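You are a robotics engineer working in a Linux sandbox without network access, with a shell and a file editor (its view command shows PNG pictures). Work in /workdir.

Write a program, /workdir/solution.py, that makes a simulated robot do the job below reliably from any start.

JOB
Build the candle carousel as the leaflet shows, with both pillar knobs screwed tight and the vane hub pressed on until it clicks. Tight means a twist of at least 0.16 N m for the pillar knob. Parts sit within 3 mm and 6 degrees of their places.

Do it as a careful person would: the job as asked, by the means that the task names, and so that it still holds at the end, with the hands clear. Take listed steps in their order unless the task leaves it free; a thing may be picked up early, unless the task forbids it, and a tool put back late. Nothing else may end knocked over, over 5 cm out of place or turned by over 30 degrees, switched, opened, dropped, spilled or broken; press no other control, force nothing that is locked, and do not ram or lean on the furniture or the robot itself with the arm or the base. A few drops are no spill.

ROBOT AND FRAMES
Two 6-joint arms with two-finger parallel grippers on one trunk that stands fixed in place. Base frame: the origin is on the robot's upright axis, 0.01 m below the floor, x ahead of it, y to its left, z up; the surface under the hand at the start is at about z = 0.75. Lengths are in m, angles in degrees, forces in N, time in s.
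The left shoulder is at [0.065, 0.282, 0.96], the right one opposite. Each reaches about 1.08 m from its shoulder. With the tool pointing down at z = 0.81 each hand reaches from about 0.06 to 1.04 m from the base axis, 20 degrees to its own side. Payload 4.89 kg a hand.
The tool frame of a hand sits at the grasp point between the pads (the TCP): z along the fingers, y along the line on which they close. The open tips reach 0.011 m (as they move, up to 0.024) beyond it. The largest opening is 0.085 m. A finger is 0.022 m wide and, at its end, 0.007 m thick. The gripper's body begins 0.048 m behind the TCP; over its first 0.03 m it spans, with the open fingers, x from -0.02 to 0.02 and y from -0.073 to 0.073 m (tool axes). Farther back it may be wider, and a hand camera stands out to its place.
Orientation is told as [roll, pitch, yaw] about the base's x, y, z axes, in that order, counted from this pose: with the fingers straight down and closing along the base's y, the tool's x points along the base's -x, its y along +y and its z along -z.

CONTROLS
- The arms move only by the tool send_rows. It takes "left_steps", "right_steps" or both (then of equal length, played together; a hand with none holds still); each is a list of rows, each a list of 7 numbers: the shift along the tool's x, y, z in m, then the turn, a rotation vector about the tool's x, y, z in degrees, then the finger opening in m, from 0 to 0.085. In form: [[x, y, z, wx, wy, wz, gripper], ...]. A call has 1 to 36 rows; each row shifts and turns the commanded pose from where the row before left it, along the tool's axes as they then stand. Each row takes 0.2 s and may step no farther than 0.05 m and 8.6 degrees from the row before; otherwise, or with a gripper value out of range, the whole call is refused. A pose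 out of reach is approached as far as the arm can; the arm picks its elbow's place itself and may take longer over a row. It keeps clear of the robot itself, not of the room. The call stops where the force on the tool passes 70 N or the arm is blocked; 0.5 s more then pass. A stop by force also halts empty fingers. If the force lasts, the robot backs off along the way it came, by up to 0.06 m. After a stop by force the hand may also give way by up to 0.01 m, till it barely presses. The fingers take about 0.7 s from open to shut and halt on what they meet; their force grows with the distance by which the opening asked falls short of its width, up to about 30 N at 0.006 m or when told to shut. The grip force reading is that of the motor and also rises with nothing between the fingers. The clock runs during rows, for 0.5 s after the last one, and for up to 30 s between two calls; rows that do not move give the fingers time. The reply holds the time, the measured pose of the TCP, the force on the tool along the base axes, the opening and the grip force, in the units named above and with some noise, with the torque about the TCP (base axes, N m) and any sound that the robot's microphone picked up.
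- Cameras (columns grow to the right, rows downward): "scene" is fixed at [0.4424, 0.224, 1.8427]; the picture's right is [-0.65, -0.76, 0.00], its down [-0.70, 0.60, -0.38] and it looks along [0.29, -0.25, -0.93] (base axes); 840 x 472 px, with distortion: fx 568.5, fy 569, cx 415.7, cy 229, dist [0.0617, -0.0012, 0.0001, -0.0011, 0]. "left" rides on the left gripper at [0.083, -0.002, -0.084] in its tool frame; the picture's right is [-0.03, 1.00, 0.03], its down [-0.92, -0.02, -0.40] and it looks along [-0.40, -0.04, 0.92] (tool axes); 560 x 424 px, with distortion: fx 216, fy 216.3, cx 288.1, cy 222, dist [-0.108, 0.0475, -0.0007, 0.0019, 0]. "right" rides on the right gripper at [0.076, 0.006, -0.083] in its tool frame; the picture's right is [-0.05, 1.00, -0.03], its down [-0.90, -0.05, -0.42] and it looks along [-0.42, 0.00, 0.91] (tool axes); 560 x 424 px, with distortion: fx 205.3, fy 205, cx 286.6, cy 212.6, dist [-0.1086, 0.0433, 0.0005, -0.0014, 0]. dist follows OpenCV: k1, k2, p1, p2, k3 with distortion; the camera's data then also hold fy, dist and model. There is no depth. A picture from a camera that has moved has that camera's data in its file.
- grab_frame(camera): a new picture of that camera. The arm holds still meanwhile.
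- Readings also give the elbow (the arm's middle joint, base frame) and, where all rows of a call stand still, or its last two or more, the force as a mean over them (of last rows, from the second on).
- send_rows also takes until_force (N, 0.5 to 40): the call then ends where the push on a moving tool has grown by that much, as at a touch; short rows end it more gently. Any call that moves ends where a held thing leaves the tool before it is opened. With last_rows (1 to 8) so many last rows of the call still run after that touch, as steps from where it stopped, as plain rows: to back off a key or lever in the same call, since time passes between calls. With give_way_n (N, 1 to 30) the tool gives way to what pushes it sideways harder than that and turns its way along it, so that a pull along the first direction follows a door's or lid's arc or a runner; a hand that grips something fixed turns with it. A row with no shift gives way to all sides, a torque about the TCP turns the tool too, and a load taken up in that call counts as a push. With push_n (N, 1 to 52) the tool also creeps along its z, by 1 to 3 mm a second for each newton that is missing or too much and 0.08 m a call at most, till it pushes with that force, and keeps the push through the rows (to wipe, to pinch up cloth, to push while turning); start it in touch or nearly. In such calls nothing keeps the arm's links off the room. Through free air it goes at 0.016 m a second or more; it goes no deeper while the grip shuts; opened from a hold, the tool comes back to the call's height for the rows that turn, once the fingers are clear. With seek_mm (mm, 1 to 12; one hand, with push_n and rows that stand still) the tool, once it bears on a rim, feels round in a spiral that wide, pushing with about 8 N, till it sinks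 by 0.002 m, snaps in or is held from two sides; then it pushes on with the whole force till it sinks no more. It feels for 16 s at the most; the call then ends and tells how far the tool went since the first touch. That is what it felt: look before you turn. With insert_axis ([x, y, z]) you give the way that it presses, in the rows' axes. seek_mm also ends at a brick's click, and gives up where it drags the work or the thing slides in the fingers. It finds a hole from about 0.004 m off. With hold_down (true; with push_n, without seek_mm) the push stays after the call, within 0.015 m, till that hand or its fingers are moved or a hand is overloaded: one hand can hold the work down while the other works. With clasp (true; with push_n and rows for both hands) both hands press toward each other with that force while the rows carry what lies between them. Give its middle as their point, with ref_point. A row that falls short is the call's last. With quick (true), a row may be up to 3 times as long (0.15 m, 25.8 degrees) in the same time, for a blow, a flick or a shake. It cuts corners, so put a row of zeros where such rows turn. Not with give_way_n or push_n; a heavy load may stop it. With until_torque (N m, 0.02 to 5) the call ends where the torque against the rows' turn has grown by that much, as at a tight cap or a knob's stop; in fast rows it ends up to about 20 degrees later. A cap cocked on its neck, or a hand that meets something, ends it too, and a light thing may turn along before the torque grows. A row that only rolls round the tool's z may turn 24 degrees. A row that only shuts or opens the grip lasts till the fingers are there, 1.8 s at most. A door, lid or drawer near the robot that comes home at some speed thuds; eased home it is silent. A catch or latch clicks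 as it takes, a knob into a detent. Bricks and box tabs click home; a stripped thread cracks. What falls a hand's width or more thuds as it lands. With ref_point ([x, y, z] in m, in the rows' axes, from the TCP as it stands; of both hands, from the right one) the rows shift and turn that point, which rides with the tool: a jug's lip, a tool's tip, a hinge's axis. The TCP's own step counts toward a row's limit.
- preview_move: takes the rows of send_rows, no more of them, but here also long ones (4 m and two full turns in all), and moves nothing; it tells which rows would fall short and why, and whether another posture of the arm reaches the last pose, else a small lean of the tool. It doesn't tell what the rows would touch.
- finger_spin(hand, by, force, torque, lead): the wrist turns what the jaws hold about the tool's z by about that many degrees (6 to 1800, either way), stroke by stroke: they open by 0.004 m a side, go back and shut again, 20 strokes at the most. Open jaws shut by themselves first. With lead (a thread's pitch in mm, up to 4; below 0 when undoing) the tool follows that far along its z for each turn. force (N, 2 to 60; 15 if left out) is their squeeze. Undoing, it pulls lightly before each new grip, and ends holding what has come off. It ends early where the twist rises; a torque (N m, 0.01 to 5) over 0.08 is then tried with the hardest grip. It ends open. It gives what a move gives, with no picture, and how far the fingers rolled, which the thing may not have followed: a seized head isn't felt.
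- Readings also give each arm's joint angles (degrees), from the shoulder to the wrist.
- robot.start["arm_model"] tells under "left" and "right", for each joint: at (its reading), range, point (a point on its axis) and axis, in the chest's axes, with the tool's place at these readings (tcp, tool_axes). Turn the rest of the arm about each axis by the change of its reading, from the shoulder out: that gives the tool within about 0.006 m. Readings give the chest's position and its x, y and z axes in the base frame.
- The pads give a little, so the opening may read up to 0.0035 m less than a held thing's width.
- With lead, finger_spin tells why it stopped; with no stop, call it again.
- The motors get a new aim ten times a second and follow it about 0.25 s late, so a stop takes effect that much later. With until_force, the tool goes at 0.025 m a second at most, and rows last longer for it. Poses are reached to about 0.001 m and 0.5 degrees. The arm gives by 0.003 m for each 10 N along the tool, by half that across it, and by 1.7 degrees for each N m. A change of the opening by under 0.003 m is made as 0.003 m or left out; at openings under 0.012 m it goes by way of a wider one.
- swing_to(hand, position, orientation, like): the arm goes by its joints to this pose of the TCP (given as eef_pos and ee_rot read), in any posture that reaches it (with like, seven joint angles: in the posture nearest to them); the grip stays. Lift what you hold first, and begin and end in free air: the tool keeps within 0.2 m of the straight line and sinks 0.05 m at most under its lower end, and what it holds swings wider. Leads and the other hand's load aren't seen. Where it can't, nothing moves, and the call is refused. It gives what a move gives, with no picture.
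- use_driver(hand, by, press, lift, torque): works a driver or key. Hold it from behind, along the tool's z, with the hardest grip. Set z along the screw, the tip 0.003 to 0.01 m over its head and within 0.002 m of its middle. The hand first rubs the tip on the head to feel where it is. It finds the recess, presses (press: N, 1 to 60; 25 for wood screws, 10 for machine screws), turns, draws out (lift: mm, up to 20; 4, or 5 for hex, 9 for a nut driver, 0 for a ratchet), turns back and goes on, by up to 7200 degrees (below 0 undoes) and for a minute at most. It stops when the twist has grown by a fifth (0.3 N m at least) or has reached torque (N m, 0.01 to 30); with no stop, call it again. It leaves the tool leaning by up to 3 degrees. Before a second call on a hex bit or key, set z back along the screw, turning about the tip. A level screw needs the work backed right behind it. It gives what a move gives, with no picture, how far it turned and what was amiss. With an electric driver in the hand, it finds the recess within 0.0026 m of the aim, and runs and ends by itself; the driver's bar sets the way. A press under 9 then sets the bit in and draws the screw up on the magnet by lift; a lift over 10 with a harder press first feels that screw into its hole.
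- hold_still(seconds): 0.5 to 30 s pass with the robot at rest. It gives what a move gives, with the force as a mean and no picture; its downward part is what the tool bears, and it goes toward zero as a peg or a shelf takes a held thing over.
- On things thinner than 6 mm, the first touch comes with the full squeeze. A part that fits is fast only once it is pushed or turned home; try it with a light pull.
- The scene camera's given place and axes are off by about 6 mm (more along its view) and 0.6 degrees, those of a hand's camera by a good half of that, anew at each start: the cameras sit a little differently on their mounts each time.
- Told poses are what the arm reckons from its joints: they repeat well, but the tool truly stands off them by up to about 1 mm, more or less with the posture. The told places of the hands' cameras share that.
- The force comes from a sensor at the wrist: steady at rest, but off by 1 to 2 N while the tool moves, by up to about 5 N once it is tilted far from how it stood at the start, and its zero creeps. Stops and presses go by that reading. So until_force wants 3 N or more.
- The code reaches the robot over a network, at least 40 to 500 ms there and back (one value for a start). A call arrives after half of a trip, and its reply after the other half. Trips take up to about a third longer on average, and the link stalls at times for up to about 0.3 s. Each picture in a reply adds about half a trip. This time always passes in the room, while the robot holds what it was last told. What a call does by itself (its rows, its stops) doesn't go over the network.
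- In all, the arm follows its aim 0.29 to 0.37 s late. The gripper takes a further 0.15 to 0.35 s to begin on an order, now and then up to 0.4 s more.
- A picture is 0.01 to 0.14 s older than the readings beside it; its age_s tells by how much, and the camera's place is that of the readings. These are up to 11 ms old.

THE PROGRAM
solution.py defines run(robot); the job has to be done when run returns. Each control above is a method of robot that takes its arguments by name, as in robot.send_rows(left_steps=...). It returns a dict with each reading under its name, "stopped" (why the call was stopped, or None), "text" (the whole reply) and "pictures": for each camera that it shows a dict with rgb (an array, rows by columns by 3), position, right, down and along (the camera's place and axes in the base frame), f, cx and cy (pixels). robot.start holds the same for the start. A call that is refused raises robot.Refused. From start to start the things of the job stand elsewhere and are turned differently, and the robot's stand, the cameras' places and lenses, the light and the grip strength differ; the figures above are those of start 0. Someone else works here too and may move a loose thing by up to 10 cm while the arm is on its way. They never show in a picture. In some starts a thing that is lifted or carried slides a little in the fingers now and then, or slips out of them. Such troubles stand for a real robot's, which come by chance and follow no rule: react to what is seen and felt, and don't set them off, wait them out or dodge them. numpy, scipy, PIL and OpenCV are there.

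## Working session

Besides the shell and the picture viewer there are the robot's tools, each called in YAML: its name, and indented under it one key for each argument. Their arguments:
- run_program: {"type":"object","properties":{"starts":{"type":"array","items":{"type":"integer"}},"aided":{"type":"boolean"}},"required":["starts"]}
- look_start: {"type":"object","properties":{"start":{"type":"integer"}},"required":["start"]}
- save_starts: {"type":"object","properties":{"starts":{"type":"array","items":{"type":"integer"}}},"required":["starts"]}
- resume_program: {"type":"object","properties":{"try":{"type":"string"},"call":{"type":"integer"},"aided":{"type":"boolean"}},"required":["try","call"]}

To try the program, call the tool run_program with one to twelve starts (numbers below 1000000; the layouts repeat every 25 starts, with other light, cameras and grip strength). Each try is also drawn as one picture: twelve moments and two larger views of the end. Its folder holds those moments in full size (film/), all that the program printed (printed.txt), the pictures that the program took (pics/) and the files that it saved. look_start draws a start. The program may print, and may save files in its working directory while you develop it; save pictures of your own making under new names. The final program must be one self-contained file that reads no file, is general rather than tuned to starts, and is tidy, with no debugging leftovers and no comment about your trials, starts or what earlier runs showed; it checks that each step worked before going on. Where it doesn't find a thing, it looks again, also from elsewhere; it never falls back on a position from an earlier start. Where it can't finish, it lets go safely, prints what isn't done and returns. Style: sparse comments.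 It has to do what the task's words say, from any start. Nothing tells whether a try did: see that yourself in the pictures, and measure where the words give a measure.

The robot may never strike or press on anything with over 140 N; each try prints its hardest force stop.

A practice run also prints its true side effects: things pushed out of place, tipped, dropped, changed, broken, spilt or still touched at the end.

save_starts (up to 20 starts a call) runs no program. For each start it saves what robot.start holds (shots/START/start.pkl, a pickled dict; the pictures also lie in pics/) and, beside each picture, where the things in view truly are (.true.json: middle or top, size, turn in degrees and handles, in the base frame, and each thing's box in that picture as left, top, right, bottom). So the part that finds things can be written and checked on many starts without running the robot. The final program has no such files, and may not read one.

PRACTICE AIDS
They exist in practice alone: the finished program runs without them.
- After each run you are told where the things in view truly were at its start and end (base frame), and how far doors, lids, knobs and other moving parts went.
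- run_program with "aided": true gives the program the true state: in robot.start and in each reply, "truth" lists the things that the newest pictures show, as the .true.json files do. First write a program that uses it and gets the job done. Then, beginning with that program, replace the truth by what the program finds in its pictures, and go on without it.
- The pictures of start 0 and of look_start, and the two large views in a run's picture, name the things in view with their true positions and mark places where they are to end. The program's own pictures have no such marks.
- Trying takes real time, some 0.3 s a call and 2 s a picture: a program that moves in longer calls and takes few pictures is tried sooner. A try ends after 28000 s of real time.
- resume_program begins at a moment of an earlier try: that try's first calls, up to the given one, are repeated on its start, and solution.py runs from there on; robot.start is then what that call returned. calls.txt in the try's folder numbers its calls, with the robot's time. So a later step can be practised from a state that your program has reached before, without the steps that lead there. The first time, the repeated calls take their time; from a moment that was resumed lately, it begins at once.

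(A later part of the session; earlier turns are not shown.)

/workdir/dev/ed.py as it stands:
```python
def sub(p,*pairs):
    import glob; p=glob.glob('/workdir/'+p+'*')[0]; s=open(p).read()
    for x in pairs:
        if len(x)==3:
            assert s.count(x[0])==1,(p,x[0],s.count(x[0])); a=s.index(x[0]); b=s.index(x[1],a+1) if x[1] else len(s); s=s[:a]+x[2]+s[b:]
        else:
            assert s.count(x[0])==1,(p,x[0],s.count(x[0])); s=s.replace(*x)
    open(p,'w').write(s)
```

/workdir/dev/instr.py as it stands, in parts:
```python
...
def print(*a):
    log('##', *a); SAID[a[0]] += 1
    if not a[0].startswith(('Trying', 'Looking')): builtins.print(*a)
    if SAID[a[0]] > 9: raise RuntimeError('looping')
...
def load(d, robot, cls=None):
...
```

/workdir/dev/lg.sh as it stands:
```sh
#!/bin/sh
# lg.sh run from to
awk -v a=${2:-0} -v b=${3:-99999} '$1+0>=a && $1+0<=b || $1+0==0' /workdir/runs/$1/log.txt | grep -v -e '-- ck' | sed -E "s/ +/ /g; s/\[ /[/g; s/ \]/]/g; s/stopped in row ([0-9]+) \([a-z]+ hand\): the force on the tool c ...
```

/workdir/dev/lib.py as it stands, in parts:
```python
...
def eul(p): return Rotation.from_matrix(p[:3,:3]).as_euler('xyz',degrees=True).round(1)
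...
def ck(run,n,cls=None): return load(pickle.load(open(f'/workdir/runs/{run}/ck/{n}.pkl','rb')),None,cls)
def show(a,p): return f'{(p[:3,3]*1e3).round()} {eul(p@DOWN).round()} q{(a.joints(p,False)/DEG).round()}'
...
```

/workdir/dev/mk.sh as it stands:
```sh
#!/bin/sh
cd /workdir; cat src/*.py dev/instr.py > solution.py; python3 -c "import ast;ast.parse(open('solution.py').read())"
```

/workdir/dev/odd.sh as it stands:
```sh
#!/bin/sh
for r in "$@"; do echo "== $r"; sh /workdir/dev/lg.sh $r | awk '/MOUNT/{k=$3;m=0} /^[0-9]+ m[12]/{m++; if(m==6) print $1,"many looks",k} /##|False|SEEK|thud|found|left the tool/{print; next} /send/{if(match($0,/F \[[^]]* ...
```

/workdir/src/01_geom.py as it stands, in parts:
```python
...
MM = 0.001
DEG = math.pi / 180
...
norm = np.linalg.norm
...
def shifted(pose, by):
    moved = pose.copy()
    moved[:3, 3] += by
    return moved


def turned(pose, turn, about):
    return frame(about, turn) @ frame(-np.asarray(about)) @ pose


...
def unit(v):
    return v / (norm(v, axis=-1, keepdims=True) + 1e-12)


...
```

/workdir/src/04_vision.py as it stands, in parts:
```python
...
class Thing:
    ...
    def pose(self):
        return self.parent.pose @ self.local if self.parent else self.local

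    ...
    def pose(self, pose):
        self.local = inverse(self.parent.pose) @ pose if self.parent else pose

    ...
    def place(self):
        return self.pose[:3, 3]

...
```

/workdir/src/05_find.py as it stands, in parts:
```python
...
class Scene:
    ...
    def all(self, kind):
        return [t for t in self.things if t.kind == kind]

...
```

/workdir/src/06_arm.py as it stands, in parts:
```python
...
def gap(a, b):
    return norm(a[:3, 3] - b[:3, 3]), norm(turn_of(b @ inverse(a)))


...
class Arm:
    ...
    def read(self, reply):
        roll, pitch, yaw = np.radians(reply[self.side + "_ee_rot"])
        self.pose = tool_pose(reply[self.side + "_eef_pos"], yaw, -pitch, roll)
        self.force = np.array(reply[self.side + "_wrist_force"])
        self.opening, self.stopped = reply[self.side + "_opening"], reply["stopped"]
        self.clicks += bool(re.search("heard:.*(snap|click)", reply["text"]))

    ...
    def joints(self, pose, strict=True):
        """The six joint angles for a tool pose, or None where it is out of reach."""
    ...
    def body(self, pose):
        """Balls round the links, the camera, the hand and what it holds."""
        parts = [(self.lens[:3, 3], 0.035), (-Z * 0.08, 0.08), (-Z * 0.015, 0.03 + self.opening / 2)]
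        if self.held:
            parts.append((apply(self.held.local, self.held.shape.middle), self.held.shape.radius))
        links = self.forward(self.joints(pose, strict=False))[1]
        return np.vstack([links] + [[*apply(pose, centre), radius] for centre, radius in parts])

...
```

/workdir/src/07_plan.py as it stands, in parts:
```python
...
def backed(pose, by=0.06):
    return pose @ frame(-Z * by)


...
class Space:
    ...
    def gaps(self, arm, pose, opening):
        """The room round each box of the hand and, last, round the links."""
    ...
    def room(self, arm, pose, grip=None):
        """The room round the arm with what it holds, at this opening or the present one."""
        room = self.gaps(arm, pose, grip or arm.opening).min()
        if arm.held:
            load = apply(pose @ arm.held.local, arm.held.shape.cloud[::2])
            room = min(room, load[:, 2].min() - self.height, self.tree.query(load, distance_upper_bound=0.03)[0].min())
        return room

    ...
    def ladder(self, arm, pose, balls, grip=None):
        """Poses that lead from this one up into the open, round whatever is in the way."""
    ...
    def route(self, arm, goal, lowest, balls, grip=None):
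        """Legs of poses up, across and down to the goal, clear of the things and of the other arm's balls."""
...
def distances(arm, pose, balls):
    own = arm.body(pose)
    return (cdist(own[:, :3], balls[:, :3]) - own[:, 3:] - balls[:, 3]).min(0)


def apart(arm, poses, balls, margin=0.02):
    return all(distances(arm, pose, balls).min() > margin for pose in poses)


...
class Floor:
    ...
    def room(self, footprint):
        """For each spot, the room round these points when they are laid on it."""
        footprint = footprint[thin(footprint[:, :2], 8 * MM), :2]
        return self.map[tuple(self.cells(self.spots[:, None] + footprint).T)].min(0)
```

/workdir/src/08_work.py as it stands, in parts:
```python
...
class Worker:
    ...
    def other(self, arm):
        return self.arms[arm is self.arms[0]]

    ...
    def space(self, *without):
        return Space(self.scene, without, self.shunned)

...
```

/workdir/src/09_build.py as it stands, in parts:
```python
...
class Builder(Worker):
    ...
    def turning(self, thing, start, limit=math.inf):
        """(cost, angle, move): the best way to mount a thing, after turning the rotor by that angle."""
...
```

run_program:
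  starts: [238,239,241,242,244,245]
  aided: true

```text
start 238: the program ran to its end; ended at 1831 s after 811 calls; force stops 0; side effects: none; picture: runs/055_start238/film.png
truly, at the start (base frame, m): carousel base middle [0.842, -0.155, 0.824], turned -90.0 degrees; turntable middle [0.755, -0.609, 0.825], turned -65.0 degrees; snowman middle [0.999, -0.481, 0.776], turned -170.0 degrees; fir tree middle [0.732, -0.429, 0.776], turned 45.0 degrees; fir tree middle [0.69, -0.299, 0.776], turned 54.0 degrees; pillar middle [0.877, -0.352, 0.814], turned 55.0 degrees; pillar middle [0.913, -0.382, 0.814], turned 40.0 degrees; crossbar middle [0.64, -0.117, 0.752], turned -91.0 degrees; vane middle [0.792, 0.242, 0.753], turned -17.0 degrees; vane middle [0.764, 0.024, 0.753], turned -72.0 degrees; vane middle [0.659, 0.211, 0.753], turned 57.0 degrees; vane middle [0.941, 0.261, 0.753], turned 33.0 degrees; vane middle [0.894, 0.086, 0.768], turned 1.0 degrees; vane middle [0.923, -0.023, 0.753], turned 17.0 degrees; cream tealight middle [0.635, -0.368, 0.754], turned 4.0 degrees; cream tealight middle [0.623, -0.551, 0.754], turned 25.0 degrees
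truly, at the end (base frame, m): carousel base middle [0.84, -0.154, 0.824], turned -88.0 degrees; turntable middle [0.84, -0.154, 0.847], turned 51.0 degrees; snowman middle [0.861, -0.17, 0.828], turned -14.0 degrees; fir tree middle [0.844, -0.127, 0.828], turned -40.0 degrees; fir tree middle [0.815, -0.163, 0.828], turned 121.0 degrees; pillar middle [0.843, -0.228, 0.824], turned 100.0 degrees; pillar middle [0.837, -0.081, 0.824], turned -20.0 degrees; crossbar middle [0.84, -0.154, 0.886], turned -88.0 degrees; vane middle [0.881, -0.206, 0.928], turned -54.0 degrees; vane middle [0.868, -0.092, 0.927], turned 66.0 degrees; vane middle [0.814, -0.214, 0.929], turned -114.0 degrees; vane middle [0.802, -0.099, 0.928], turned 126.0 degrees; vane middle [0.775, -0.16, 0.929], turned -174.0 degrees; vane middle [0.907, -0.146, 0.927], turned 6.0 degrees; cream tealight middle [0.788, -0.209, 0.776], turned -10.0 degrees; cream tealight middle [0.891, -0.099, 0.776], turned 73.0 degrees
The carousel is built.
the fingers met something beside the vane x1;

start 239: the program ran to its end; ended at 1553 s after 822 calls; force stops 0; side effects: none; picture: runs/055_start239/film.png
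truly, at the start (base frame, m): carousel base middle [0.831, -0.042, 0.822], turned -109.0 degrees; turntable middle [0.884, -0.435, 0.835], turned -18.0 degrees; snowman middle [0.725, -0.346, 0.774], turned -45.0 degrees; fir tree middle [0.976, -0.182, 0.774], turned -177.0 degrees; fir tree middle [0.671, -0.456, 0.774], turned -126.0 degrees; pillar middle [0.926, -0.287, 0.812], turned -66.0 degrees; pillar middle [0.903, -0.322, 0.812], turned 146.0 degrees; crossbar middle [0.636, -0.055, 0.75], turned 80.0 degrees; vane middle [0.703, 0.398, 0.751], turned 145.0 degrees; vane middle [0.679, 0.188, 0.766], turned 4.0 degrees; vane middle [0.724, 0.119, 0.751], turned -97.0 degrees; vane middle [0.975, 0.369, 0.751], turned 45.0 degrees; vane middle [0.947, 0.245, 0.751], turned -8.0 degrees; vane middle [0.945, 0.167, 0.751], turned -15.0 degrees; cream tealight middle [0.675, -0.392, 0.752], turned -68.0 degrees; cream tealight middle [0.822, -0.261, 0.752], turned 167.0 degrees
truly, at the end (base frame, m): carousel base middle [0.83, -0.06, 0.822], turned -58.0 degrees; turntable middle [0.83, -0.061, 0.845], turned -80.0 degrees; snowman middle [0.804, -0.065, 0.826], turned -35.0 degrees; fir tree middle [0.839, -0.036, 0.827], turned 73.0 degrees; fir tree middle [0.848, -0.081, 0.826], turned 18.0 degrees; pillar middle [0.87, -0.123, 0.822], turned 109.0 degrees; pillar middle [0.79, 0.002, 0.822], turned 149.0 degrees; crossbar middle [0.83, -0.061, 0.884], turned -58.0 degrees; vane middle [0.827, 0.004, 0.927], turned 93.0 degrees; vane middle [0.886, -0.026, 0.927], turned 33.0 degrees; vane middle [0.774, -0.098, 0.925], turned -147.0 degrees; vane middle [0.771, -0.032, 0.926], turned 153.0 degrees; vane middle [0.833, -0.129, 0.925], turned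 -87.0 degrees; vane middle [0.889, -0.093, 0.926], turned -27.0 degrees; cream tealight middle [0.904, -0.076, 0.774], turned 60.0 degrees; cream tealight middle [0.814, -0.134, 0.774], turned 140.0 degrees
The carousel is built.
the tealight slipped out of the fingers x1;

start 241: the program ran to its end; ended at 1678 s after 802 calls; force stops 0; side effects: none; picture: runs/055_start241/film.png
truly, at the start (base frame, m): carousel base middle [0.849, -0.145, 0.823], turned -100.0 degrees; turntable middle [1.006, -0.564, 0.824], turned -91.0 degrees; snowman middle [0.653, -0.45, 0.775], turned 128.0 degrees; fir tree middle [0.766, -0.291, 0.775], turned -53.0 degrees; fir tree middle [0.881, -0.317, 0.775], turned 112.0 degrees; pillar middle [0.862, -0.376, 0.813], turned -150.0 degrees; pillar middle [0.88, -0.419, 0.813], turned 166.0 degrees; crossbar middle [0.695, -0.146, 0.751], turned -106.0 degrees; vane middle [0.673, 0.158, 0.752], turned 75.0 degrees; vane middle [0.788, 0.04, 0.752], turned -75.0 degrees; vane middle [0.848, 0.312, 0.752], turned 126.0 degrees; vane middle [0.995, 0.103, 0.752], turned 171.0 degrees; vane middle [0.983, 0.033, 0.752], turned 177.0 degrees; vane middle [1.085, 0.268, 0.752], turned 33.0 degrees; cream tealight middle [0.805, -0.344, 0.753], turned -69.0 degrees; cream tealight middle [0.755, -0.439, 0.753], turned 24.0 degrees
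truly, at the end (base frame, m): carousel base middle [0.847, -0.143, 0.823], turned -104.0 degrees; turntable middle [0.847, -0.143, 0.846], turned -160.0 degrees; snowman middle [0.83, -0.163, 0.827], turned 178.0 degrees; fir tree middle [0.839, -0.118, 0.827], turned -155.0 degrees; pillar middle [0.829, -0.215, 0.823], turned -101.0 degrees; pillar middle [0.864, -0.071, 0.823], turned 123.0 degrees; crossbar middle [0.847, -0.143, 0.885], turned -103.0 degrees; vane middle [0.898, -0.099, 0.926], turned 41.0 degrees; vane middle [0.861, -0.208, 0.927], turned -79.0 degrees; vane middle [0.785, -0.121, 0.927], turned 161.0 degrees; vane middle [0.798, -0.186, 0.927], turned -139.0 degrees; vane middle [0.835, -0.077, 0.927], turned 101.0 degrees; vane middle [0.911, -0.164, 0.927], turned -19.0 degrees; cream tealight middle [0.783, -0.183, 0.775], turned 23.0 degrees; cream tealight middle [0.808, -0.079, 0.775], turned 86.0 degrees; cream tealight middle [0.886, -0.208, 0.775], turned 61.0 degrees
The carousel is built.
something has been moved x1;

start 242: the program ran to its end; ended at 275 s after 154 calls; force stops 0; side effects: none; picture: runs/055_start242/film.png
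truly, at the start (base frame, m): carousel base middle [0.87, -0.119, 0.826], turned -109.0 degrees; turntable middle [0.894, -0.584, 0.827], turned 105.0 degrees; snowman middle [0.875, -0.358, 0.778], turned -115.0 degrees; fir tree middle [0.718, -0.314, 0.778], turned -72.0 degrees; fir tree middle [0.757, -0.459, 0.778], turned -17.0 degrees; pillar middle [0.974, -0.349, 0.816], turned -165.0 degrees; pillar middle [0.979, -0.401, 0.816], turned -69.0 degrees; crossbar middle [0.706, -0.188, 0.754], turned 90.0 degrees; vane middle [0.851, 0.298, 0.755], turned -178.0 degrees; vane middle [0.807, 0.153, 0.77], turned -6.0 degrees; vane middle [0.677, 0.141, 0.755], turned 68.0 degrees; vane middle [1.022, 0.276, 0.755], turned 67.0 degrees; vane middle [0.928, 0.093, 0.77], turned -20.0 degrees; vane middle [0.983, 0.03, 0.755], turned 16.0 degrees; cream tealight middle [0.841, -0.445, 0.756], turned -17.0 degrees; cream tealight middle [0.703, -0.583, 0.756], turned -9.0 degrees
truly, at the end (base frame, m): carousel base middle [0.857, -0.124, 0.826], turned -71.0 degrees; turntable middle [0.894, -0.584, 0.827], turned 105.0 degrees; snowman middle [0.875, -0.358, 0.778], turned -115.0 degrees; fir tree middle [0.718, -0.314, 0.778], turned -72.0 degrees; fir tree middle [0.757, -0.459, 0.778], turned -17.0 degrees; pillar middle [0.974, -0.349, 0.816], turned -165.0 degrees; pillar middle [0.979, -0.401, 0.816], turned -69.0 degrees; crossbar middle [0.706, -0.188, 0.754], turned 90.0 degrees; vane middle [0.851, 0.298, 0.755], turned -178.0 degrees; vane middle [0.807, 0.153, 0.77], turned -6.0 degrees; vane middle [0.677, 0.141, 0.755], turned 68.0 degrees; vane middle [1.022, 0.276, 0.755], turned 67.0 degrees; vane middle [0.928, 0.093, 0.77], turned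 -20.0 degrees; vane middle [0.983, 0.03, 0.755], turned 16.0 degrees; cream tealight middle [0.824, -0.192, 0.778], turned 46.0 degrees; cream tealight middle [0.925, -0.157, 0.778], turned 10.0 degrees
RuntimeError: looping
no free way for the right arm x10;

start 244: the program ran to its end; ended at 2013 s after 861 calls; force stops 0; side effects: none; picture: runs/055_start244/film.png
truly, at the start (base frame, m): carousel base middle [0.808, -0.156, 0.815], turned -101.0 degrees; turntable middle [0.801, -0.593, 0.828], turned -9.0 degrees; snowman middle [0.991, -0.235, 0.767], turned 30.0 degrees; fir tree middle [0.683, -0.505, 0.767], turned -92.0 degrees; fir tree middle [0.849, -0.342, 0.767], turned -72.0 degrees; pillar middle [0.853, -0.448, 0.805], turned -153.0 degrees; pillar middle [0.821, -0.477, 0.805], turned 0.0 degrees; crossbar middle [0.612, -0.2, 0.743], turned 75.0 degrees; vane middle [0.73, 0.28, 0.744], turned -130.0 degrees; vane middle [0.838, 0.302, 0.744], turned 82.0 degrees; vane middle [0.795, 0.096, 0.744], turned 95.0 degrees; vane middle [1.055, 0.191, 0.744], turned -21.0 degrees; vane middle [1.023, 0.088, 0.744], turned 169.0 degrees; vane middle [0.955, -0.005, 0.744], turned -140.0 degrees; cream tealight middle [0.654, -0.583, 0.745], turned -101.0 degrees; cream tealight middle [0.566, -0.538, 0.745], turned -26.0 degrees
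truly, at the end (base frame, m): carousel base middle [0.804, -0.157, 0.815], turned -101.0 degrees; turntable middle [0.804, -0.157, 0.838], turned -172.0 degrees; snowman middle [0.78, -0.152, 0.819], turned -12.0 degrees; fir tree middle [0.821, -0.134, 0.819], turned 175.0 degrees; fir tree middle [0.829, -0.167, 0.819], turned 69.0 degrees; pillar middle [0.79, -0.229, 0.815], turned 61.0 degrees; pillar middle [0.818, -0.084, 0.815], turned -39.0 degrees; crossbar middle [0.804, -0.157, 0.877], turned 79.0 degrees; vane middle [0.783, -0.094, 0.919], turned 109.0 degrees; vane middle [0.74, -0.144, 0.92], turned 169.0 degrees; vane middle [0.87, -0.169, 0.919], turned -11.0 degrees; vane middle [0.827, -0.219, 0.919], turned -71.0 degrees; vane middle [0.849, -0.106, 0.919], turned 49.0 degrees; vane middle [0.762, -0.207, 0.92], turned -131.0 degrees; cream tealight middle [0.762, -0.095, 0.767], turned -23.0 degrees; cream tealight middle [0.846, -0.219, 0.767], turned -22.0 degrees
The carousel is built.
the tealight slipped out of the fingers x1; the tree could not be lined up x1;

start 245: the program ran to its end; ended at 1771 s after 850 calls; force stops 0; side effects: none; picture: runs/055_start245/film.png
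truly, at the start (base frame, m): carousel base middle [0.829, 0.06, 0.817], turned -83.0 degrees; turntable middle [1.021, -0.298, 0.818], turned 166.0 degrees; snowman middle [0.756, -0.17, 0.769], turned -7.0 degrees; fir tree middle [1.042, -0.158, 0.769], turned 108.0 degrees; fir tree middle [0.683, -0.16, 0.769], turned -130.0 degrees; pillar middle [0.95, -0.139, 0.807], turned -119.0 degrees; pillar middle [0.917, -0.199, 0.807], turned 170.0 degrees; crossbar middle [0.698, 0.018, 0.745], turned -83.0 degrees; vane middle [0.724, 0.474, 0.745], turned 104.0 degrees; vane middle [0.694, 0.285, 0.761], turned -3.0 degrees; vane middle [0.642, 0.483, 0.745], turned 97.0 degrees; vane middle [1.005, 0.184, 0.745], turned 96.0 degrees; vane middle [0.981, 0.427, 0.745], turned -33.0 degrees; vane middle [1.022, 0.285, 0.745], turned 5.0 degrees; cream tealight middle [0.68, -0.105, 0.747], turned -154.0 degrees; cream tealight middle [0.747, -0.3, 0.747], turned -163.0 degrees
truly, at the end (base frame, m): carousel base middle [0.766, 0.058, 0.817], turned -77.0 degrees; turntable middle [0.767, 0.058, 0.84], turned 38.0 degrees; snowman middle [0.748, 0.038, 0.821], turned 23.0 degrees; fir tree middle [0.784, 0.037, 0.82], turned -168.0 degrees; pillar middle [0.782, -0.014, 0.817], turned -14.0 degrees; pillar middle [0.75, 0.131, 0.817], turned 136.0 degrees; crossbar middle [0.766, 0.058, 0.879], turned -77.0 degrees; vane middle [0.831, 0.037, 0.92], turned -17.0 degrees; vane middle [0.817, 0.102, 0.921], turned 43.0 degrees; vane middle [0.719, 0.012, 0.921], turned -138.0 degrees; vane middle [0.704, 0.077, 0.922], turned 163.0 degrees; vane middle [0.753, 0.122, 0.922], turned 103.0 degrees; vane middle [0.782, -0.008, 0.92], turned -77.0 degrees;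 cream tealight middle [0.702, 0.098, 0.769], turned -127.0 degrees; cream tealight middle [0.829, 0.019, 0.769], turned -165.0 degrees; cream tealight middle [0.806, 0.122, 0.769], turned -97.0 degrees
The carousel is built.
the tealight slipped out of the fingers x1; the snowman could not be lined up x1;
```

```bash
cd /workdir; sh dev/lg.sh 055_start242 140 | head -22 | cut -c1-200; sh dev/odd.sh 055_start238 055_start239 055_start241 055_start244 055_start245 | grep -v SEEK; ls runs/055_start242/ck | sort -n | tail -3
```

```text
141 m2 base .69 d[1.1 -.3 0] err[.6 .4 .8] | tealight .77 d[-.1 -.1 .8] r[-.1 -1.4 0] err[-.3 .7 .7] tilt 1.4/0
145 trim 3 [-.9 .3 -.3] drift [-.6 -.1 .2]
147 m2 base .68 d[.3 0 0] err[.9 .4 .8] | tealight .78 d[.1 .1 -.9] r[.1 .1 0] err[-.1 .7 .8] tilt .2/1
148 trim 0 [.2 0 0] drift [.3 .1 .3]
149 send r {uf4.5} F [0 .6 .1] g37.6 z801.2 STOP9
149 release at [925.5 -156.5 22.2] F [0 .6 .1] g37.6 12.6
153 m2 base .69 d[-.4 .3 0] err[.4 .7 .8] | tealight .78 d[-.5 -.4 .2] r[.2 1.5 .2] err[.2 .5 .9] tilt 1.5/0
153 PICK tealight right [1075.7 -471.8 748.7] tool [0 -35 15] cost .8 
154 ## Trying again: no free way for the right arm.
154 PICK tealight right [1075.7 -471.8 748.7] tool [0 35 -165] cost 1.1 
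154 ## Trying again: no free way for the right arm.
154 PICK tealight right [1075.7 -471.8 748.7] tool [0 -35 15] cost 1.8 
154 ## Trying again: no free way for the right arm.
154 PICK tealight right [1075.7 -471.8 748.7] tool [0 35 -165] cost 2.1 
154 ## Trying again: no free way for the right arm.
154 PICK tealight right [1075.7 -471.8 748.7] tool [0 -25 0] cost 2.5 
154 ## Trying again: no free way for the right arm.
154 PICK tealight right [1075.7 -471.8 748.7] tool [0 -35 15] cost 2.8 
154 ## Trying again: no free way for the right arm.
154 PICK tealight right [1075.7 -471.8 748.7] tool [0 35 -165] cost 3.1 
154 ## Trying again: no free way for the right arm.
154 PICK tealight right [1075.7 -471.8 748.7] tool [0 -25 0] cost 3.5 
== 055_start238
709 ## Trying again: the fingers met something beside the vane.
709 ## Looking for the vane.
719 found vane [879.8 -37.3 756.3] [-35.6 8.4 16.8] err[.4 .6 -1.2] tilt 36.4/35
738 ## Looking for the vane.
747 found vane [879.8 -37.9 756] [-34 8.7 16.8] err[.4 -.1 -1.6] tilt 34.9/35
807 many looks vane
807 ## The carousel is built.
== 055_start239
173 send r {} F [-.7 -.5 0] g33.6 z826.2 stopped in row 5 (right hand): the held thing left the tool
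173 true joints [20.4, 71.1, .0, 28.1, 105.3, 114.3, -103.8] w: [.4349, -.2738, 1.0979] right joints allow a turn about the tool's
173 ## Trying again: the tealight slipped out of the fingers.
173 ## Looking for the tealight.
185 found tealight [919.9 -66.4 774] [.2 .2 -134.1] err[-.1 -.4 1] tilt .3/0
818 many looks vane
818 ## The carousel is built.
== 055_start241
519 confirm hub False .02 moved [0 0 0] -
519 confirm hub False .02 moved [0 0 0] -
520 ## Trying again: something has been moved.
520 ## Looking for the hub.
528 found hub [632.9 -432.1 745.2] [0 0 24.1] -
798 many looks vane
798 ## The carousel is built.
== 055_start244
128 send r {} F [-1 .5 -.2] g34.0 z815.3 stopped in row 4 (right hand): the held thing left the tool
128 true joints [11.8, 62.1, .0, 42.9, 105.3, 89.8, -7.1] , 1.159] right joints allow a turn about the tool's z of: [180.0, -160.0
128 ## Trying again: the tealight slipped out of the fingers.
128 ## Looking for the tealight.
139 found tealight [870.4 -113.3 759.2] [0 0 79.1] 
325 ## Trying again: the tree could not be lined up.
857 many looks vane
857 ## The carousel is built.
== 055_start245
81 confirm base False .21 moved [0 0 0] err[-8.3 .8 .5] 
81 ## Looking for the base.
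91 found base [765.6 58.9 737.9] [0 0 -76.2] err[.6 -1.1 -1.1] 
201 send r {uf4} F [.1 -1 .2] g34.0 z790.4 stopped in row 3 (right hand): the held thing left the tool
201 ## Trying again: the tealight slipped out of the fingers.
201 ## Looking for the tealight.
211 found tealight [787.5 -458.4 739.5] [0 0 0] 
382 ## Trying again: the snowman could not be lined up.
846 many looks vane
846 ## The carousel is built.
135.pkl
153.pkl
154.pkl
```

```bash
cd /workdir; cat > tmp/t1.py <<'EOF'
exec(open('/workdir/dev/lib.py').read())
B=ck('055_start242',154); t=min([x for x in B.scene.all('tealight') if not x.parent],key=lambda x:norm(x.place-(1.07,-.47,.75)))
B.shunned=[]
a,o=B.arms; print(show(a,a.aim),show(o,o.aim))
m=B.turning(t,t.pose)[2]; goal=backed(t.pose@m.take); sp=B.space(); balls=o.body(o.aim)
print('goal',show(a,goal), apart(a,[goal,t.pose@m.take],balls), sp.room(a,a.aim), sp.gaps(a,a.aim,a.opening))
print('dist',distances(a,a.aim,balls).min())
balls = balls - np.outer(np.maximum(0, 0.023 - distances(a, a.aim, balls)), (0, 0, 0, 1))
for L in (sp.ladder(a,a.aim,balls),sp.ladder(a,goal,balls,m.grasp.wide)):
    print(len(L))
    for r in L[:3]+L[-2:]: print('  ',show(a,r),round(sp.room(a,r,m.grasp.wide)*1e3,1))
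print([(x.kind,x.place.round(3),eul(x.pose)) for x in B.scene.things if x.kind in('stand','leaflet')])
EOF
python3 tmp/t1.py
```

```text
[ 927. -157.  841.] [ -0.   1. -11.] q[ 8. 74. 14. 87. 90. 19.] [ 549.  450. 1050.] [ 0. -0.  0.] q[-19.  -1. 105. 104.  90. -19.]Traceback (most recent call last):
  File "/workdir/tmp/t1.py", line 5, in <module>
    m=B.turning(t,t.pose)[2]; goal=backed(t.pose@m.take); sp=B.space(); balls=o.body(o.aim)
      ~~~~~~~~~~~~~~~~~~~^^^
TypeError: 'NoneType' object is not subscriptable
```

```bash
cd /workdir; sed -i 's/m=B.turning(t,t.pose)\[2\]/m=B.space(t).grip(B.arms,t)/' tmp/t1.py; python3 tmp/t1.py
```

```text
[ 927. -157.  841.] [ -0.   1. -11.] q[ 8. 74. 14. 87. 90. 19.] [ 549.  450. 1050.] [ 0. -0.  0.] q[-19.  -1. 105. 104.  90. -19.]
goal [1037. -482.  831.] [  0. -35.  15.] q[-16.  67.  46. 144.  73. -26.] True 0.01564231247807187 [0.025  0.0228 0.025  0.025  0.025  0.025  0.025  0.0208 0.0156 0.0211 0.0157 0.025  0.025  0.025  0.1964]
dist 0.4371411175080206
1
   [ 927. -157.  841.] [ -0.   1. -11.] q[ 8. 74. 14. 87. 90. 19.] 15.7
   [ 927. -157.  841.] [ -0.   1. -11.] q[ 8. 74. 14. 87. 90. 19.] 15.7
15
   [1037. -482.  831.] [  0. -35.  15.] q[-16.  67.  46. 144.  73. -26.] 17.6
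   [1037. -482.  851.] [  0. -35.  15.] q[-16.  65.  46. 142.  73. -26.] 19.9
   [1037. -482.  871.] [  0. -35.  15.] q[-16.  64.  45. 140.  73. -26.] 21.1
   [1037. -482. 1091.] [  0. -35.  15.] q[-16.  59.  22. 112.  73. -26.] 25.0
   [1037. -482. 1111.] [  0. -35.  15.] q[-16.  61.  16. 108.  73. -26.] 25.0
[('leaflet', array([ 1.051, -0.127,  0.751]), array([ 0. ,  0. , -0.9])), ('stand', array([ 0.98 , -0.414,  0.749]), array([ 0. ,  0. , -1.1]))]
```

```bash
cd /workdir; cat > dev/troute.py <<'EOF'
exec(open('/workdir/dev/lib.py').read())
from multiprocessing import Pool
def one(run):
    out=[]; t0=time.process_time()
    for f in sorted(glob.glob(f'/workdir/runs/{run}/v/*.pkl'))[::2]:
        B=load(pickle.load(open(f,'rb'))[2],None)
        if B.table is None: continue
        for a in B.arms:
            if gap(a.aim,a.rest)[0]<.01: continue
            o=B.other(a); sp=B.space(a.held); balls=o.body(o.rest)
            L=sp.ladder(a,a.aim,balls); out.append((run,f.split('/')[-1],a.side,L[-1][2,3]-B.scene.height,sp.route(a,a.rest,0,balls) is not None,gap(L[0],L[-1])[1]/DEG))
    return out,time.process_time()-t0
R=Pool(4).map(one,sys.argv[1:]); O=[x for r,_ in R for x in r]
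print(len(O),'cpu',sum(t for _,t in R),'short',sum(x[3]<.3 for x in O),'noroute',sum(not x[4] for x in O),'leaned',sum(x[5]>.5 for x in O),max(x[5] for x in O))
for x in O:
    if x[3]<.25 or not x[4]: print(x)
EOF
nproc; python3 dev/troute.py 055_start238 055_start239 055_start241 055_start242 055_start244 055_start245 053_start228 053_start229
python3 - <<'EOF'
import sys; sys.path.insert(0,'dev')
from ed import sub
sub('src/06',('''    def forward(self, angles):''','''    def leaning(self, pose):
        """This pose, leaning outward by as little as brings it within reach, or None."""
        place = pose[:3, 3]
        axis = unit(np.cross(place - self.root, Z))
        poses = (turned(pose, axis * angle * DEG, place) for angle in range(13))
        return next((pose for pose in poses if self.joints(pose) is not None), None)

    def forward(self, angles):'''))
sub('src/07',('def ladder(self, arm, pose, balls, grip=None):','def ladder(self, arm, pose, balls, grip=None, margin=9 * MM):'),
('''            rung = shifted(pose, cell @ axes)
            if rungs and (arm.joints(rung) is None or not''','''            rung = arm.leaning(shifted(pose, cell @ axes)) if rungs else pose
            if rungs and (rung is None or not'''),
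('''min(room - MM, 9 * MM)))
        return highest''','''min(room - MM, margin)))
        if margin > 4 * MM and highest[-1][2, 3] < self.height + 0.24:
            return self.ladder(arm, pose, balls, grip, margin - 3 * MM)
        return highest'''),
('''            return [rung for k, rung in enumerate(rungs[1:]) if k + 1 == len(ways) or ways[k] @ ways[k + 1] < 0.999]
''','''            return [rung for k, rung in enumerate(rungs[1:], 1)
                    if k == len(ways) or k % 5 == 0 or ways[k - 1] @ ways[k] < 0.999]
'''))
EOF
python3 dev/troute.py 055_start238 055_start239 055_start241 055_start242 055_start244 055_start245 053_start228 053_start229
```

```text
2
1195 cpu 64.27662964 short 4 noroute 4 leaned 0 0.0
('055_start238', '316.pkl', 'right', np.float64(0.09199359322991962), False, np.float64(0.0))
('055_start242', '152.pkl', 'right', np.float64(0.09242781317795912), False, np.float64(0.0))
('055_start245', '408.pkl', 'right', np.float64(0.09232535717687362), False, np.float64(0.0))
('055_start245', '442.pkl', 'right', np.float64(0.09232535717687362), False, np.float64(0.0))
1195 cpu 64.770718178 short 0 noroute 0 leaned 265 11.999999999987697
```

```bash
cd /workdir; python3 dev/lint.py; sh dev/mk.sh
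```

```text
unused def run
2180 lines
```

run_program:
  starts: [242,246,247,248,249,250]
  aided: true

```text
start 242: the program ran to its end; ended at 1681 s after 798 calls; force stops 0; side effects: none; picture: runs/056_start242/film.png
truly, at the start (base frame, m): carousel base middle [0.87, -0.119, 0.826], turned -109.0 degrees; turntable middle [0.894, -0.584, 0.827], turned 105.0 degrees; snowman middle [0.875, -0.358, 0.778], turned -115.0 degrees; fir tree middle [0.718, -0.314, 0.778], turned -72.0 degrees; fir tree middle [0.757, -0.459, 0.778], turned -17.0 degrees; pillar middle [0.974, -0.349, 0.816], turned -165.0 degrees; pillar middle [0.979, -0.401, 0.816], turned -69.0 degrees; crossbar middle [0.706, -0.188, 0.754], turned 90.0 degrees; vane middle [0.851, 0.298, 0.755], turned -178.0 degrees; vane middle [0.807, 0.153, 0.77], turned -6.0 degrees; vane middle [0.677, 0.141, 0.755], turned 68.0 degrees; vane middle [1.022, 0.276, 0.755], turned 67.0 degrees; vane middle [0.928, 0.093, 0.77], turned -20.0 degrees; vane middle [0.983, 0.03, 0.755], turned 16.0 degrees; cream tealight middle [0.841, -0.445, 0.756], turned -17.0 degrees; cream tealight middle [0.703, -0.583, 0.756], turned -9.0 degrees
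truly, at the end (base frame, m): carousel base middle [0.856, -0.124, 0.826], turned -72.0 degrees; turntable middle [0.856, -0.124, 0.849], turned -15.0 degrees; snowman middle [0.833, -0.136, 0.83], turned -87.0 degrees; fir tree middle [0.882, -0.117, 0.83], turned -176.0 degrees; fir tree middle [0.856, -0.095, 0.83], turned -92.0 degrees; pillar middle [0.878, -0.195, 0.826], turned -102.0 degrees; pillar middle [0.834, -0.054, 0.826], turned -95.0 degrees; crossbar middle [0.855, -0.124, 0.888], turned -72.0 degrees; vane middle [0.835, -0.06, 0.929], turned 108.0 degrees; vane middle [0.9, -0.074, 0.93], turned 48.0 degrees; vane middle [0.811, -0.172, 0.93], turned -132.0 degrees; vane middle [0.79, -0.109, 0.93], turned 168.0 degrees; vane middle [0.92, -0.137, 0.93], turned -12.0 degrees; vane middle [0.876, -0.186, 0.93], turned -72.0 degrees; cream tealight middle [0.821, -0.192, 0.778], turned 45.0 degrees; cream tealight middle [0.923, -0.159, 0.778], turned 8.0 degrees
The carousel is built.
the hub slipped out of the fingers x1;

start 246: the program ran to its end; ended at 1982 s after 972 calls; force stops 0; side effects: none; picture: runs/056_start246/film.png
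truly, at the start (base frame, m): carousel base middle [0.857, -0.012, 0.818], turned -115.0 degrees; turntable middle [0.982, -0.407, 0.819], turned -171.0 degrees; snowman middle [0.834, -0.216, 0.77], turned 165.0 degrees; fir tree middle [0.664, -0.13, 0.77], turned -78.0 degrees; fir tree middle [0.707, -0.428, 0.77], turned 160.0 degrees; pillar middle [0.905, -0.248, 0.808], turned 128.0 degrees; pillar middle [0.917, -0.285, 0.808], turned -50.0 degrees; crossbar middle [0.655, 0.017, 0.746], turned 78.0 degrees; vane middle [0.706, 0.429, 0.747], turned 64.0 degrees; vane middle [0.809, 0.261, 0.762], turned -9.0 degrees; vane middle [0.795, 0.151, 0.747], turned 3.0 degrees; vane middle [1.057, 0.294, 0.747], turned -99.0 degrees; vane middle [0.965, 0.308, 0.747], turned 67.0 degrees; vane middle [1.002, 0.16, 0.747], turned -31.0 degrees; cream tealight middle [0.598, -0.384, 0.748], turned 35.0 degrees; cream tealight middle [0.784, -0.322, 0.748], turned 109.0 degrees
truly, at the end (base frame, m): carousel base middle [0.797, -0.02, 0.818], turned -70.0 degrees; turntable middle [0.797, -0.019, 0.841], turned 20.0 degrees; snowman middle [0.77, -0.015, 0.822], turned 171.0 degrees; fir tree middle [0.814, 0.001, 0.822], turned 126.0 degrees; fir tree middle [0.806, -0.045, 0.822], turned -74.0 degrees; pillar middle [0.771, 0.05, 0.818], turned 115.0 degrees; pillar middle [0.822, -0.09, 0.818], turned -31.0 degrees; crossbar middle [0.796, -0.02, 0.88], turned -70.0 degrees; vane middle [0.836, -0.072, 0.923], turned -53.0 degrees; vane middle [0.757, 0.035, 0.921], turned 127.0 degrees; vane middle [0.73, -0.026, 0.922], turned -173.0 degrees; vane middle [0.823, 0.043, 0.921], turned 67.0 degrees; vane middle [0.77, -0.079, 0.923], turned -113.0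 degrees; vane middle [0.863, -0.011, 0.922], turned 7.0 degrees; cream tealight middle [0.829, 0.049, 0.77], turned -20.0 degrees; cream tealight middle [0.865, -0.052, 0.77], turned 99.0 degrees
The carousel is built.
something has been moved x1; no free way for the right arm x1;

start 247: the program ran to its end; ended at 1946 s after 851 calls; force stops 0; side effects: none; picture: runs/056_start247/film.png
truly, at the start (base frame, m): carousel base middle [0.902, -0.164, 0.814], turned -172.0 degrees; turntable middle [0.88, -0.552, 0.815], turned 1.0 degrees; snowman middle [1.004, -0.414, 0.766], turned -73.0 degrees; fir tree middle [0.649, -0.136, 0.766], turned -119.0 degrees; fir tree middle [0.821, -0.355, 0.766], turned -102.0 degrees; pillar middle [0.92, -0.343, 0.804], turned -42.0 degrees; pillar middle [0.921, -0.415, 0.804], turned -96.0 degrees; crossbar middle [0.74, -0.18, 0.742], turned 100.0 degrees; vane middle [0.788, 0.287, 0.742], turned 165.0 degrees; vane middle [0.67, -0.039, 0.742], turned -121.0 degrees; vane middle [0.775, 0.039, 0.758], turned -10.0 degrees; vane middle [0.914, 0.242, 0.742], turned 135.0 degrees; vane middle [0.914, 0.136, 0.758], turned 13.0 degrees; vane middle [1.029, 0.187, 0.742], turned -103.0 degrees; cream tealight middle [0.618, -0.447, 0.744], turned 70.0 degrees; cream tealight middle [0.636, -0.357, 0.744], turned -69.0 degrees
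truly, at the end (base frame, m): carousel base middle [0.88, -0.172, 0.814], turned 105.0 degrees; turntable middle [0.879, -0.172, 0.837], turned -150.0 degrees; snowman middle [0.866, -0.195, 0.818], turned -88.0 degrees; fir tree middle [0.865, -0.148, 0.817], turned 167.0 degrees; fir tree middle [0.906, -0.171, 0.818], turned 93.0 degrees; pillar middle [0.899, -0.243, 0.814], turned 18.0 degrees; pillar middle [0.861, -0.101, 0.814], turned -157.0 degrees; crossbar middle [0.88, -0.172, 0.876], turned -75.0 degrees; vane middle [0.82, -0.204, 0.917], turned -151.0 degrees; vane middle [0.877, -0.238, 0.918], turned -91.0 degrees; vane middle [0.936, -0.139, 0.918], turned 29.0 degrees; vane middle [0.821, -0.137, 0.917], turned 149.0 degrees; vane middle [0.879, -0.105, 0.917], turned 89.0 degrees; vane middle [0.936, -0.205, 0.918], turned -31.0 degrees; cream tealight middle [0.945, -0.21, 0.766], turned 68.0 degrees; cream tealight middle [0.842, -0.238, 0.766], turned -10.0 degrees
The carousel is built.
the vane was not gripped properly x1;

start 248: the program ran to its end; ended at 1689 s after 792 calls; force stops 0; side effects: none; picture: runs/056_start248/film.png
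truly, at the start (base frame, m): carousel base middle [0.879, -0.092, 0.818], turned -36.0 degrees; turntable middle [0.629, -0.455, 0.819], turned -99.0 degrees; snowman middle [0.579, -0.389, 0.77], turned -166.0 degrees; fir tree middle [0.705, -0.135, 0.77], turned -141.0 degrees; fir tree middle [0.971, -0.455, 0.77], turned -54.0 degrees; pillar middle [0.878, -0.301, 0.808], turned -130.0 degrees; pillar middle [0.841, -0.378, 0.808], turned -94.0 degrees; crossbar middle [0.649, -0.051, 0.746], turned -97.0 degrees; vane middle [0.795, 0.389, 0.747], turned 163.0 degrees; vane middle [0.657, 0.083, 0.747], turned 169.0 degrees; vane middle [0.733, 0.176, 0.763], turned 75.0 degrees; vane middle [0.965, 0.249, 0.747], turned 155.0 degrees; vane middle [0.918, 0.2, 0.761], turned 16.0 degrees; vane middle [1.062, 0.122, 0.747], turned -91.0 degrees; cream tealight middle [0.595, -0.282, 0.748], turned 165.0 degrees; cream tealight middle [0.625, -0.182, 0.748], turned 97.0 degrees
truly, at the end (base frame, m): carousel base middle [0.857, -0.119, 0.818], turned -73.0 degrees; turntable middle [0.857, -0.119, 0.841], turned -141.0 degrees; snowman middle [0.847, -0.144, 0.822], turned -82.0 degrees; fir tree middle [0.84, -0.098, 0.822], turned 153.0 degrees; pillar middle [0.836, -0.048, 0.818], turned -111.0 degrees; pillar middle [0.879, -0.19, 0.818], turned -32.0 degrees; crossbar middle [0.857, -0.119, 0.88], turned 107.0 degrees; vane middle [0.789, -0.118, 0.921], turned -180.0 degrees; vane middle [0.823, -0.176, 0.922], turned -120.0 degrees; vane middle [0.889, -0.06, 0.922], turned 60.0 degrees; vane middle [0.822, -0.06, 0.921], turned 120.0 degrees; vane middle [0.922, -0.117, 0.923], turned 0.0 degrees; vane middle [0.889, -0.175, 0.923], turned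 -60.0 degrees; cream tealight middle [0.894, -0.053, 0.77], turned 92.0 degrees; cream tealight middle [0.822, -0.186, 0.77], turned 113.0 degrees; cream tealight middle [0.924, -0.154, 0.77], turned -110.0 degrees
The carousel is built.

start 249: the program ran to its end; ended at 1601 s after 779 calls; force stops 0; side effects: none; picture: runs/056_start249/film.png
truly, at the start (base frame, m): carousel base middle [0.796, -0.026, 0.816], turned -97.0 degrees; turntable middle [0.981, -0.323, 0.829], turned -94.0 degrees; snowman middle [0.798, -0.441, 0.768], turned -123.0 degrees; fir tree middle [1.011, 0.02, 0.768], turned 67.0 degrees; fir tree middle [0.682, -0.255, 0.768], turned -72.0 degrees; pillar middle [0.975, -0.193, 0.806], turned -127.0 degrees; pillar middle [0.996, -0.257, 0.806], turned 84.0 degrees; crossbar middle [0.661, -0.024, 0.744], turned -82.0 degrees; vane middle [0.646, 0.277, 0.76], turned 23.0 degrees; vane middle [0.626, 0.388, 0.744], turned -40.0 degrees; vane middle [0.719, 0.185, 0.744], turned -73.0 degrees; vane middle [0.941, 0.229, 0.744], turned 91.0 degrees; vane middle [0.84, 0.263, 0.76], turned -5.0 degrees; vane middle [0.834, 0.191, 0.76], turned -5.0 degrees; cream tealight middle [0.757, -0.268, 0.746], turned 57.0 degrees; cream tealight middle [0.658, -0.177, 0.746], turned -170.0 degrees
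truly, at the end (base frame, m): carousel base middle [0.794, -0.026, 0.816], turned -99.0 degrees; turntable middle [0.794, -0.026, 0.839], turned 154.0 degrees; snowman middle [0.767, -0.027, 0.82], turned -105.0 degrees; fir tree middle [0.806, -0.002, 0.82], turned -50.0 degrees; fir tree middle [0.809, -0.049, 0.82], turned 65.0 degrees; pillar middle [0.783, -0.099, 0.816], turned -121.0 degrees; pillar middle [0.806, 0.046, 0.816], turned 44.0 degrees; crossbar middle [0.794, -0.026, 0.878], turned -99.0 degrees; vane middle [0.729, -0.018, 0.92], turned 174.0 degrees; vane middle [0.755, -0.079, 0.92], turned -126.0 degrees; vane middle [0.821, -0.086, 0.92], turned -66.0 degrees; vane middle [0.861, -0.033, 0.919], turned -6.0 degrees; vane middle [0.834, 0.028, 0.919], turned 54.0 degrees; vane middle [0.768, 0.036, 0.919], turned 114.0 degrees; cream tealight middle [0.75, 0.034, 0.768], turned 112.0 degrees; cream tealight middle [0.733, -0.072, 0.768], turned -159.0 degrees
The carousel is built.
something has been moved x1;

start 250: the program ran to its end; ended at 1749 s after 871 calls; force stops 0; side effects: none; picture: runs/056_start250/film.png
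truly, at the start (base frame, m): carousel base middle [0.814, 0.0, 0.824], turned -112.0 degrees; turntable middle [0.871, -0.291, 0.837], turned -156.0 degrees; snowman middle [0.79, -0.451, 0.776], turned 172.0 degrees; fir tree middle [0.803, -0.23, 0.776], turned -24.0 degrees; fir tree middle [0.745, -0.362, 0.776], turned -88.0 degrees; pillar middle [0.913, -0.175, 0.814], turned 172.0 degrees; pillar middle [0.904, -0.233, 0.814], turned -43.0 degrees; crossbar middle [0.686, 0.061, 0.752], turned -101.0 degrees; vane middle [0.753, 0.45, 0.753], turned -86.0 degrees; vane middle [0.651, 0.302, 0.758], turned -105.0 degrees; vane middle [0.762, 0.176, 0.753], turned -90.0 degrees; vane middle [0.893, 0.326, 0.768], turned 0.0 degrees; vane middle [0.972, 0.23, 0.753], turned -41.0 degrees; vane middle [0.93, 0.143, 0.753], turned -3.0 degrees; cream tealight middle [0.7, -0.485, 0.754], turned -44.0 degrees; cream tealight middle [1.027, -0.339, 0.754], turned -135.0 degrees
truly, at the end (base frame, m): carousel base middle [0.794, 0.006, 0.824], turned -60.0 degrees; turntable middle [0.794, 0.006, 0.847], turned 48.0 degrees; snowman middle [0.769, -0.003, 0.828], turned -158.0 degrees; fir tree middle [0.8, 0.032, 0.828], turned -141.0 degrees; fir tree middle [0.815, -0.012, 0.828], turned 48.0 degrees; pillar middle [0.757, 0.07, 0.824], turned -143.0 degrees; pillar middle [0.832, -0.058, 0.824], turned 29.0 degrees; crossbar middle [0.794, 0.006, 0.886], turned 120.0 degrees; vane middle [0.731, 0.026, 0.928], turned 162.0 degrees; vane middle [0.78, 0.071, 0.928], turned 102.0 degrees; vane middle [0.746, -0.039, 0.928], turned -138.0 degrees; vane middle [0.809, -0.059, 0.928], turned -78.0 degrees; vane middle [0.844, 0.051, 0.928], turned 42.0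 degrees; vane middle [0.858, -0.014, 0.928], turned -18.0 degrees; cream tealight middle [0.814, 0.08, 0.776], turned 18.0 degrees; cream tealight middle [0.867, -0.014, 0.776], turned 120.0 degrees
The carousel is built.
the tealight slipped out of the fingers x1;
```

```bash
cd /workdir; sh dev/odd.sh 056_start242 056_start246 056_start247 056_start248 056_start249 056_start250 | grep -v -e SEEK -e "true joints" -e "is built"; n=$(grep -m1 "no free way" runs/056_start246/log.txt | cut -d' ' -f1); sh dev/lg.sh 056_start246 $((n-6)) $((n+3)) | cut -c1-170
```

```text
== 056_start242
554 send r {} F [-.4 .5 .8] g0.0 z973.8 stopped in row 10 (right hand): the held thing left the tool
554 ## Trying again: the hub slipped out of the fingers.
554 ## Looking for the hub.
565 found hub [885.7 -428.3 748.5] [0 0 -26.3] -
794 many looks vane
== 056_start246
349 confirm snowman False .22 moved [0 0 0] err[1.3 .3 .8] 
350 ## Trying again: something has been moved.
350 ## Looking for the snowman.
363 found snowman [834.6 -216.5 740.7] [0 0 0] err[.6 -.5 .7] 
502 ## Trying again: no free way for the right arm.
749 confirm vane False .22 moved [0 0 0] err[1.2 -2.6 2] tilt 76.1/62
749 ## Looking for the vane.
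762 found vane [703.1 -176.8 747.3] [-60.8 -.8 177.6] err[-.2 -.4 -.7] tilt 60.8/62
782 confirm vane False .18 moved [0 0 0] err[-2.8 -2.6 2] tilt 76.1/62
782 ## Looking for the vane.
792 found vane [642 -184.1 748.3] [-62 -1 88.3] err[-.1 -.8 .4] tilt 62.0/62
861 ## Looking for the vane.
871 found vane [748.6 146.6 753] [-34.5 9.2 3.2] err[-.5 -.2 1] tilt 35.5/35
919 ## Looking for the vane.
927 found vane [948.1 264.4 751.5] [-34.2 8.3 67] err[-.4 -.5 .2] tilt 35.1/35
968 many looks vane
== 056_start247
91 confirm crossbar False .01 moved [0 0 0] 
91 ## Looking for the crossbar.
103 found crossbar [719.9 -243.4 734.6] [0 0 100.4] err[-.1 .6 -1.4] 
708 many looks vane
752 ## Trying again: the vane was not gripped properly.
752 ## Looking for the vane.
769 found vane [1036 231.7 746] [-32.7 8.9 -102.4] err[-1.4 -.6 -.8] tilt 33.8/35
847 many looks vane
== 056_start248
787 many looks vane
== 056_start249
49 confirm tealight False .00 moved [0 0 0] 
49 confirm tealight False .00 moved [0 0 0] 
50 ## Trying again: something has been moved.
50 ## Looking for the tealight.
65 found tealight [741 -188.3 739.3] [0 0 0] err[-1 -.3 1.3] 
775 many looks vane
== 056_start250
197 send r {} F [-.7 -.3 -.4] g34.1 z914.2 stopped in row 5 (right hand): the held thing left the tool
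197 ## Trying again: the tealight slipped out of the fingers.
197 ## Looking for the tealight.
205 found tealight [703 -484.8 746.4] [0 0 0] err[0 1.2 .4] 
783 confirm vane False .18 moved [0 0 0] err[-5.7 -4.6 1.8] tilt 76.1/62
783 ## Looking for the vane.
794 found vane [657.6 -119.2 753.9] [-60.7 -1.1 -64.2] err[0 .2 .2] tilt 60.7/62
867 many looks vane
496 m2 base .77 d[-.2 .2 0] err[0 -.1 .6] | crossbar .64 d[.1 -.1 -.5] r[-.3 -.2 .1] err[0 -.2 .7] tilt .3/0
497 trim 0 [-.2 -.3 0] drift [-.3 -.2 -.4]
498 release at [797.3 -20.8 134.7] F [.2 -.1 .8] g24.2 36.4
502 m2 base .71 d[.3 -.4 0] err[.4 -.6 .6] | turntable .60 d[0 0 0] r[.1 -.1 -.5] err[.5 -.6 .6] tilt .1/0 | crossbar .73 d[.7 .1 -.4] r[1 .2 -.1] err[.1 -1 .2] tilt 1.1/
502 PICK knob right [612.6 -118.3 740.6] tool [0 0 14.9] cost .8 final 
502 ## Trying again: no free way for the right arm.
502 PICK knob left [612.6 -118.3 740.6] tool [0 0 -30.1] cost .8 final 
505 confirm knob True .83 moved [.1 1.2 0] -
```

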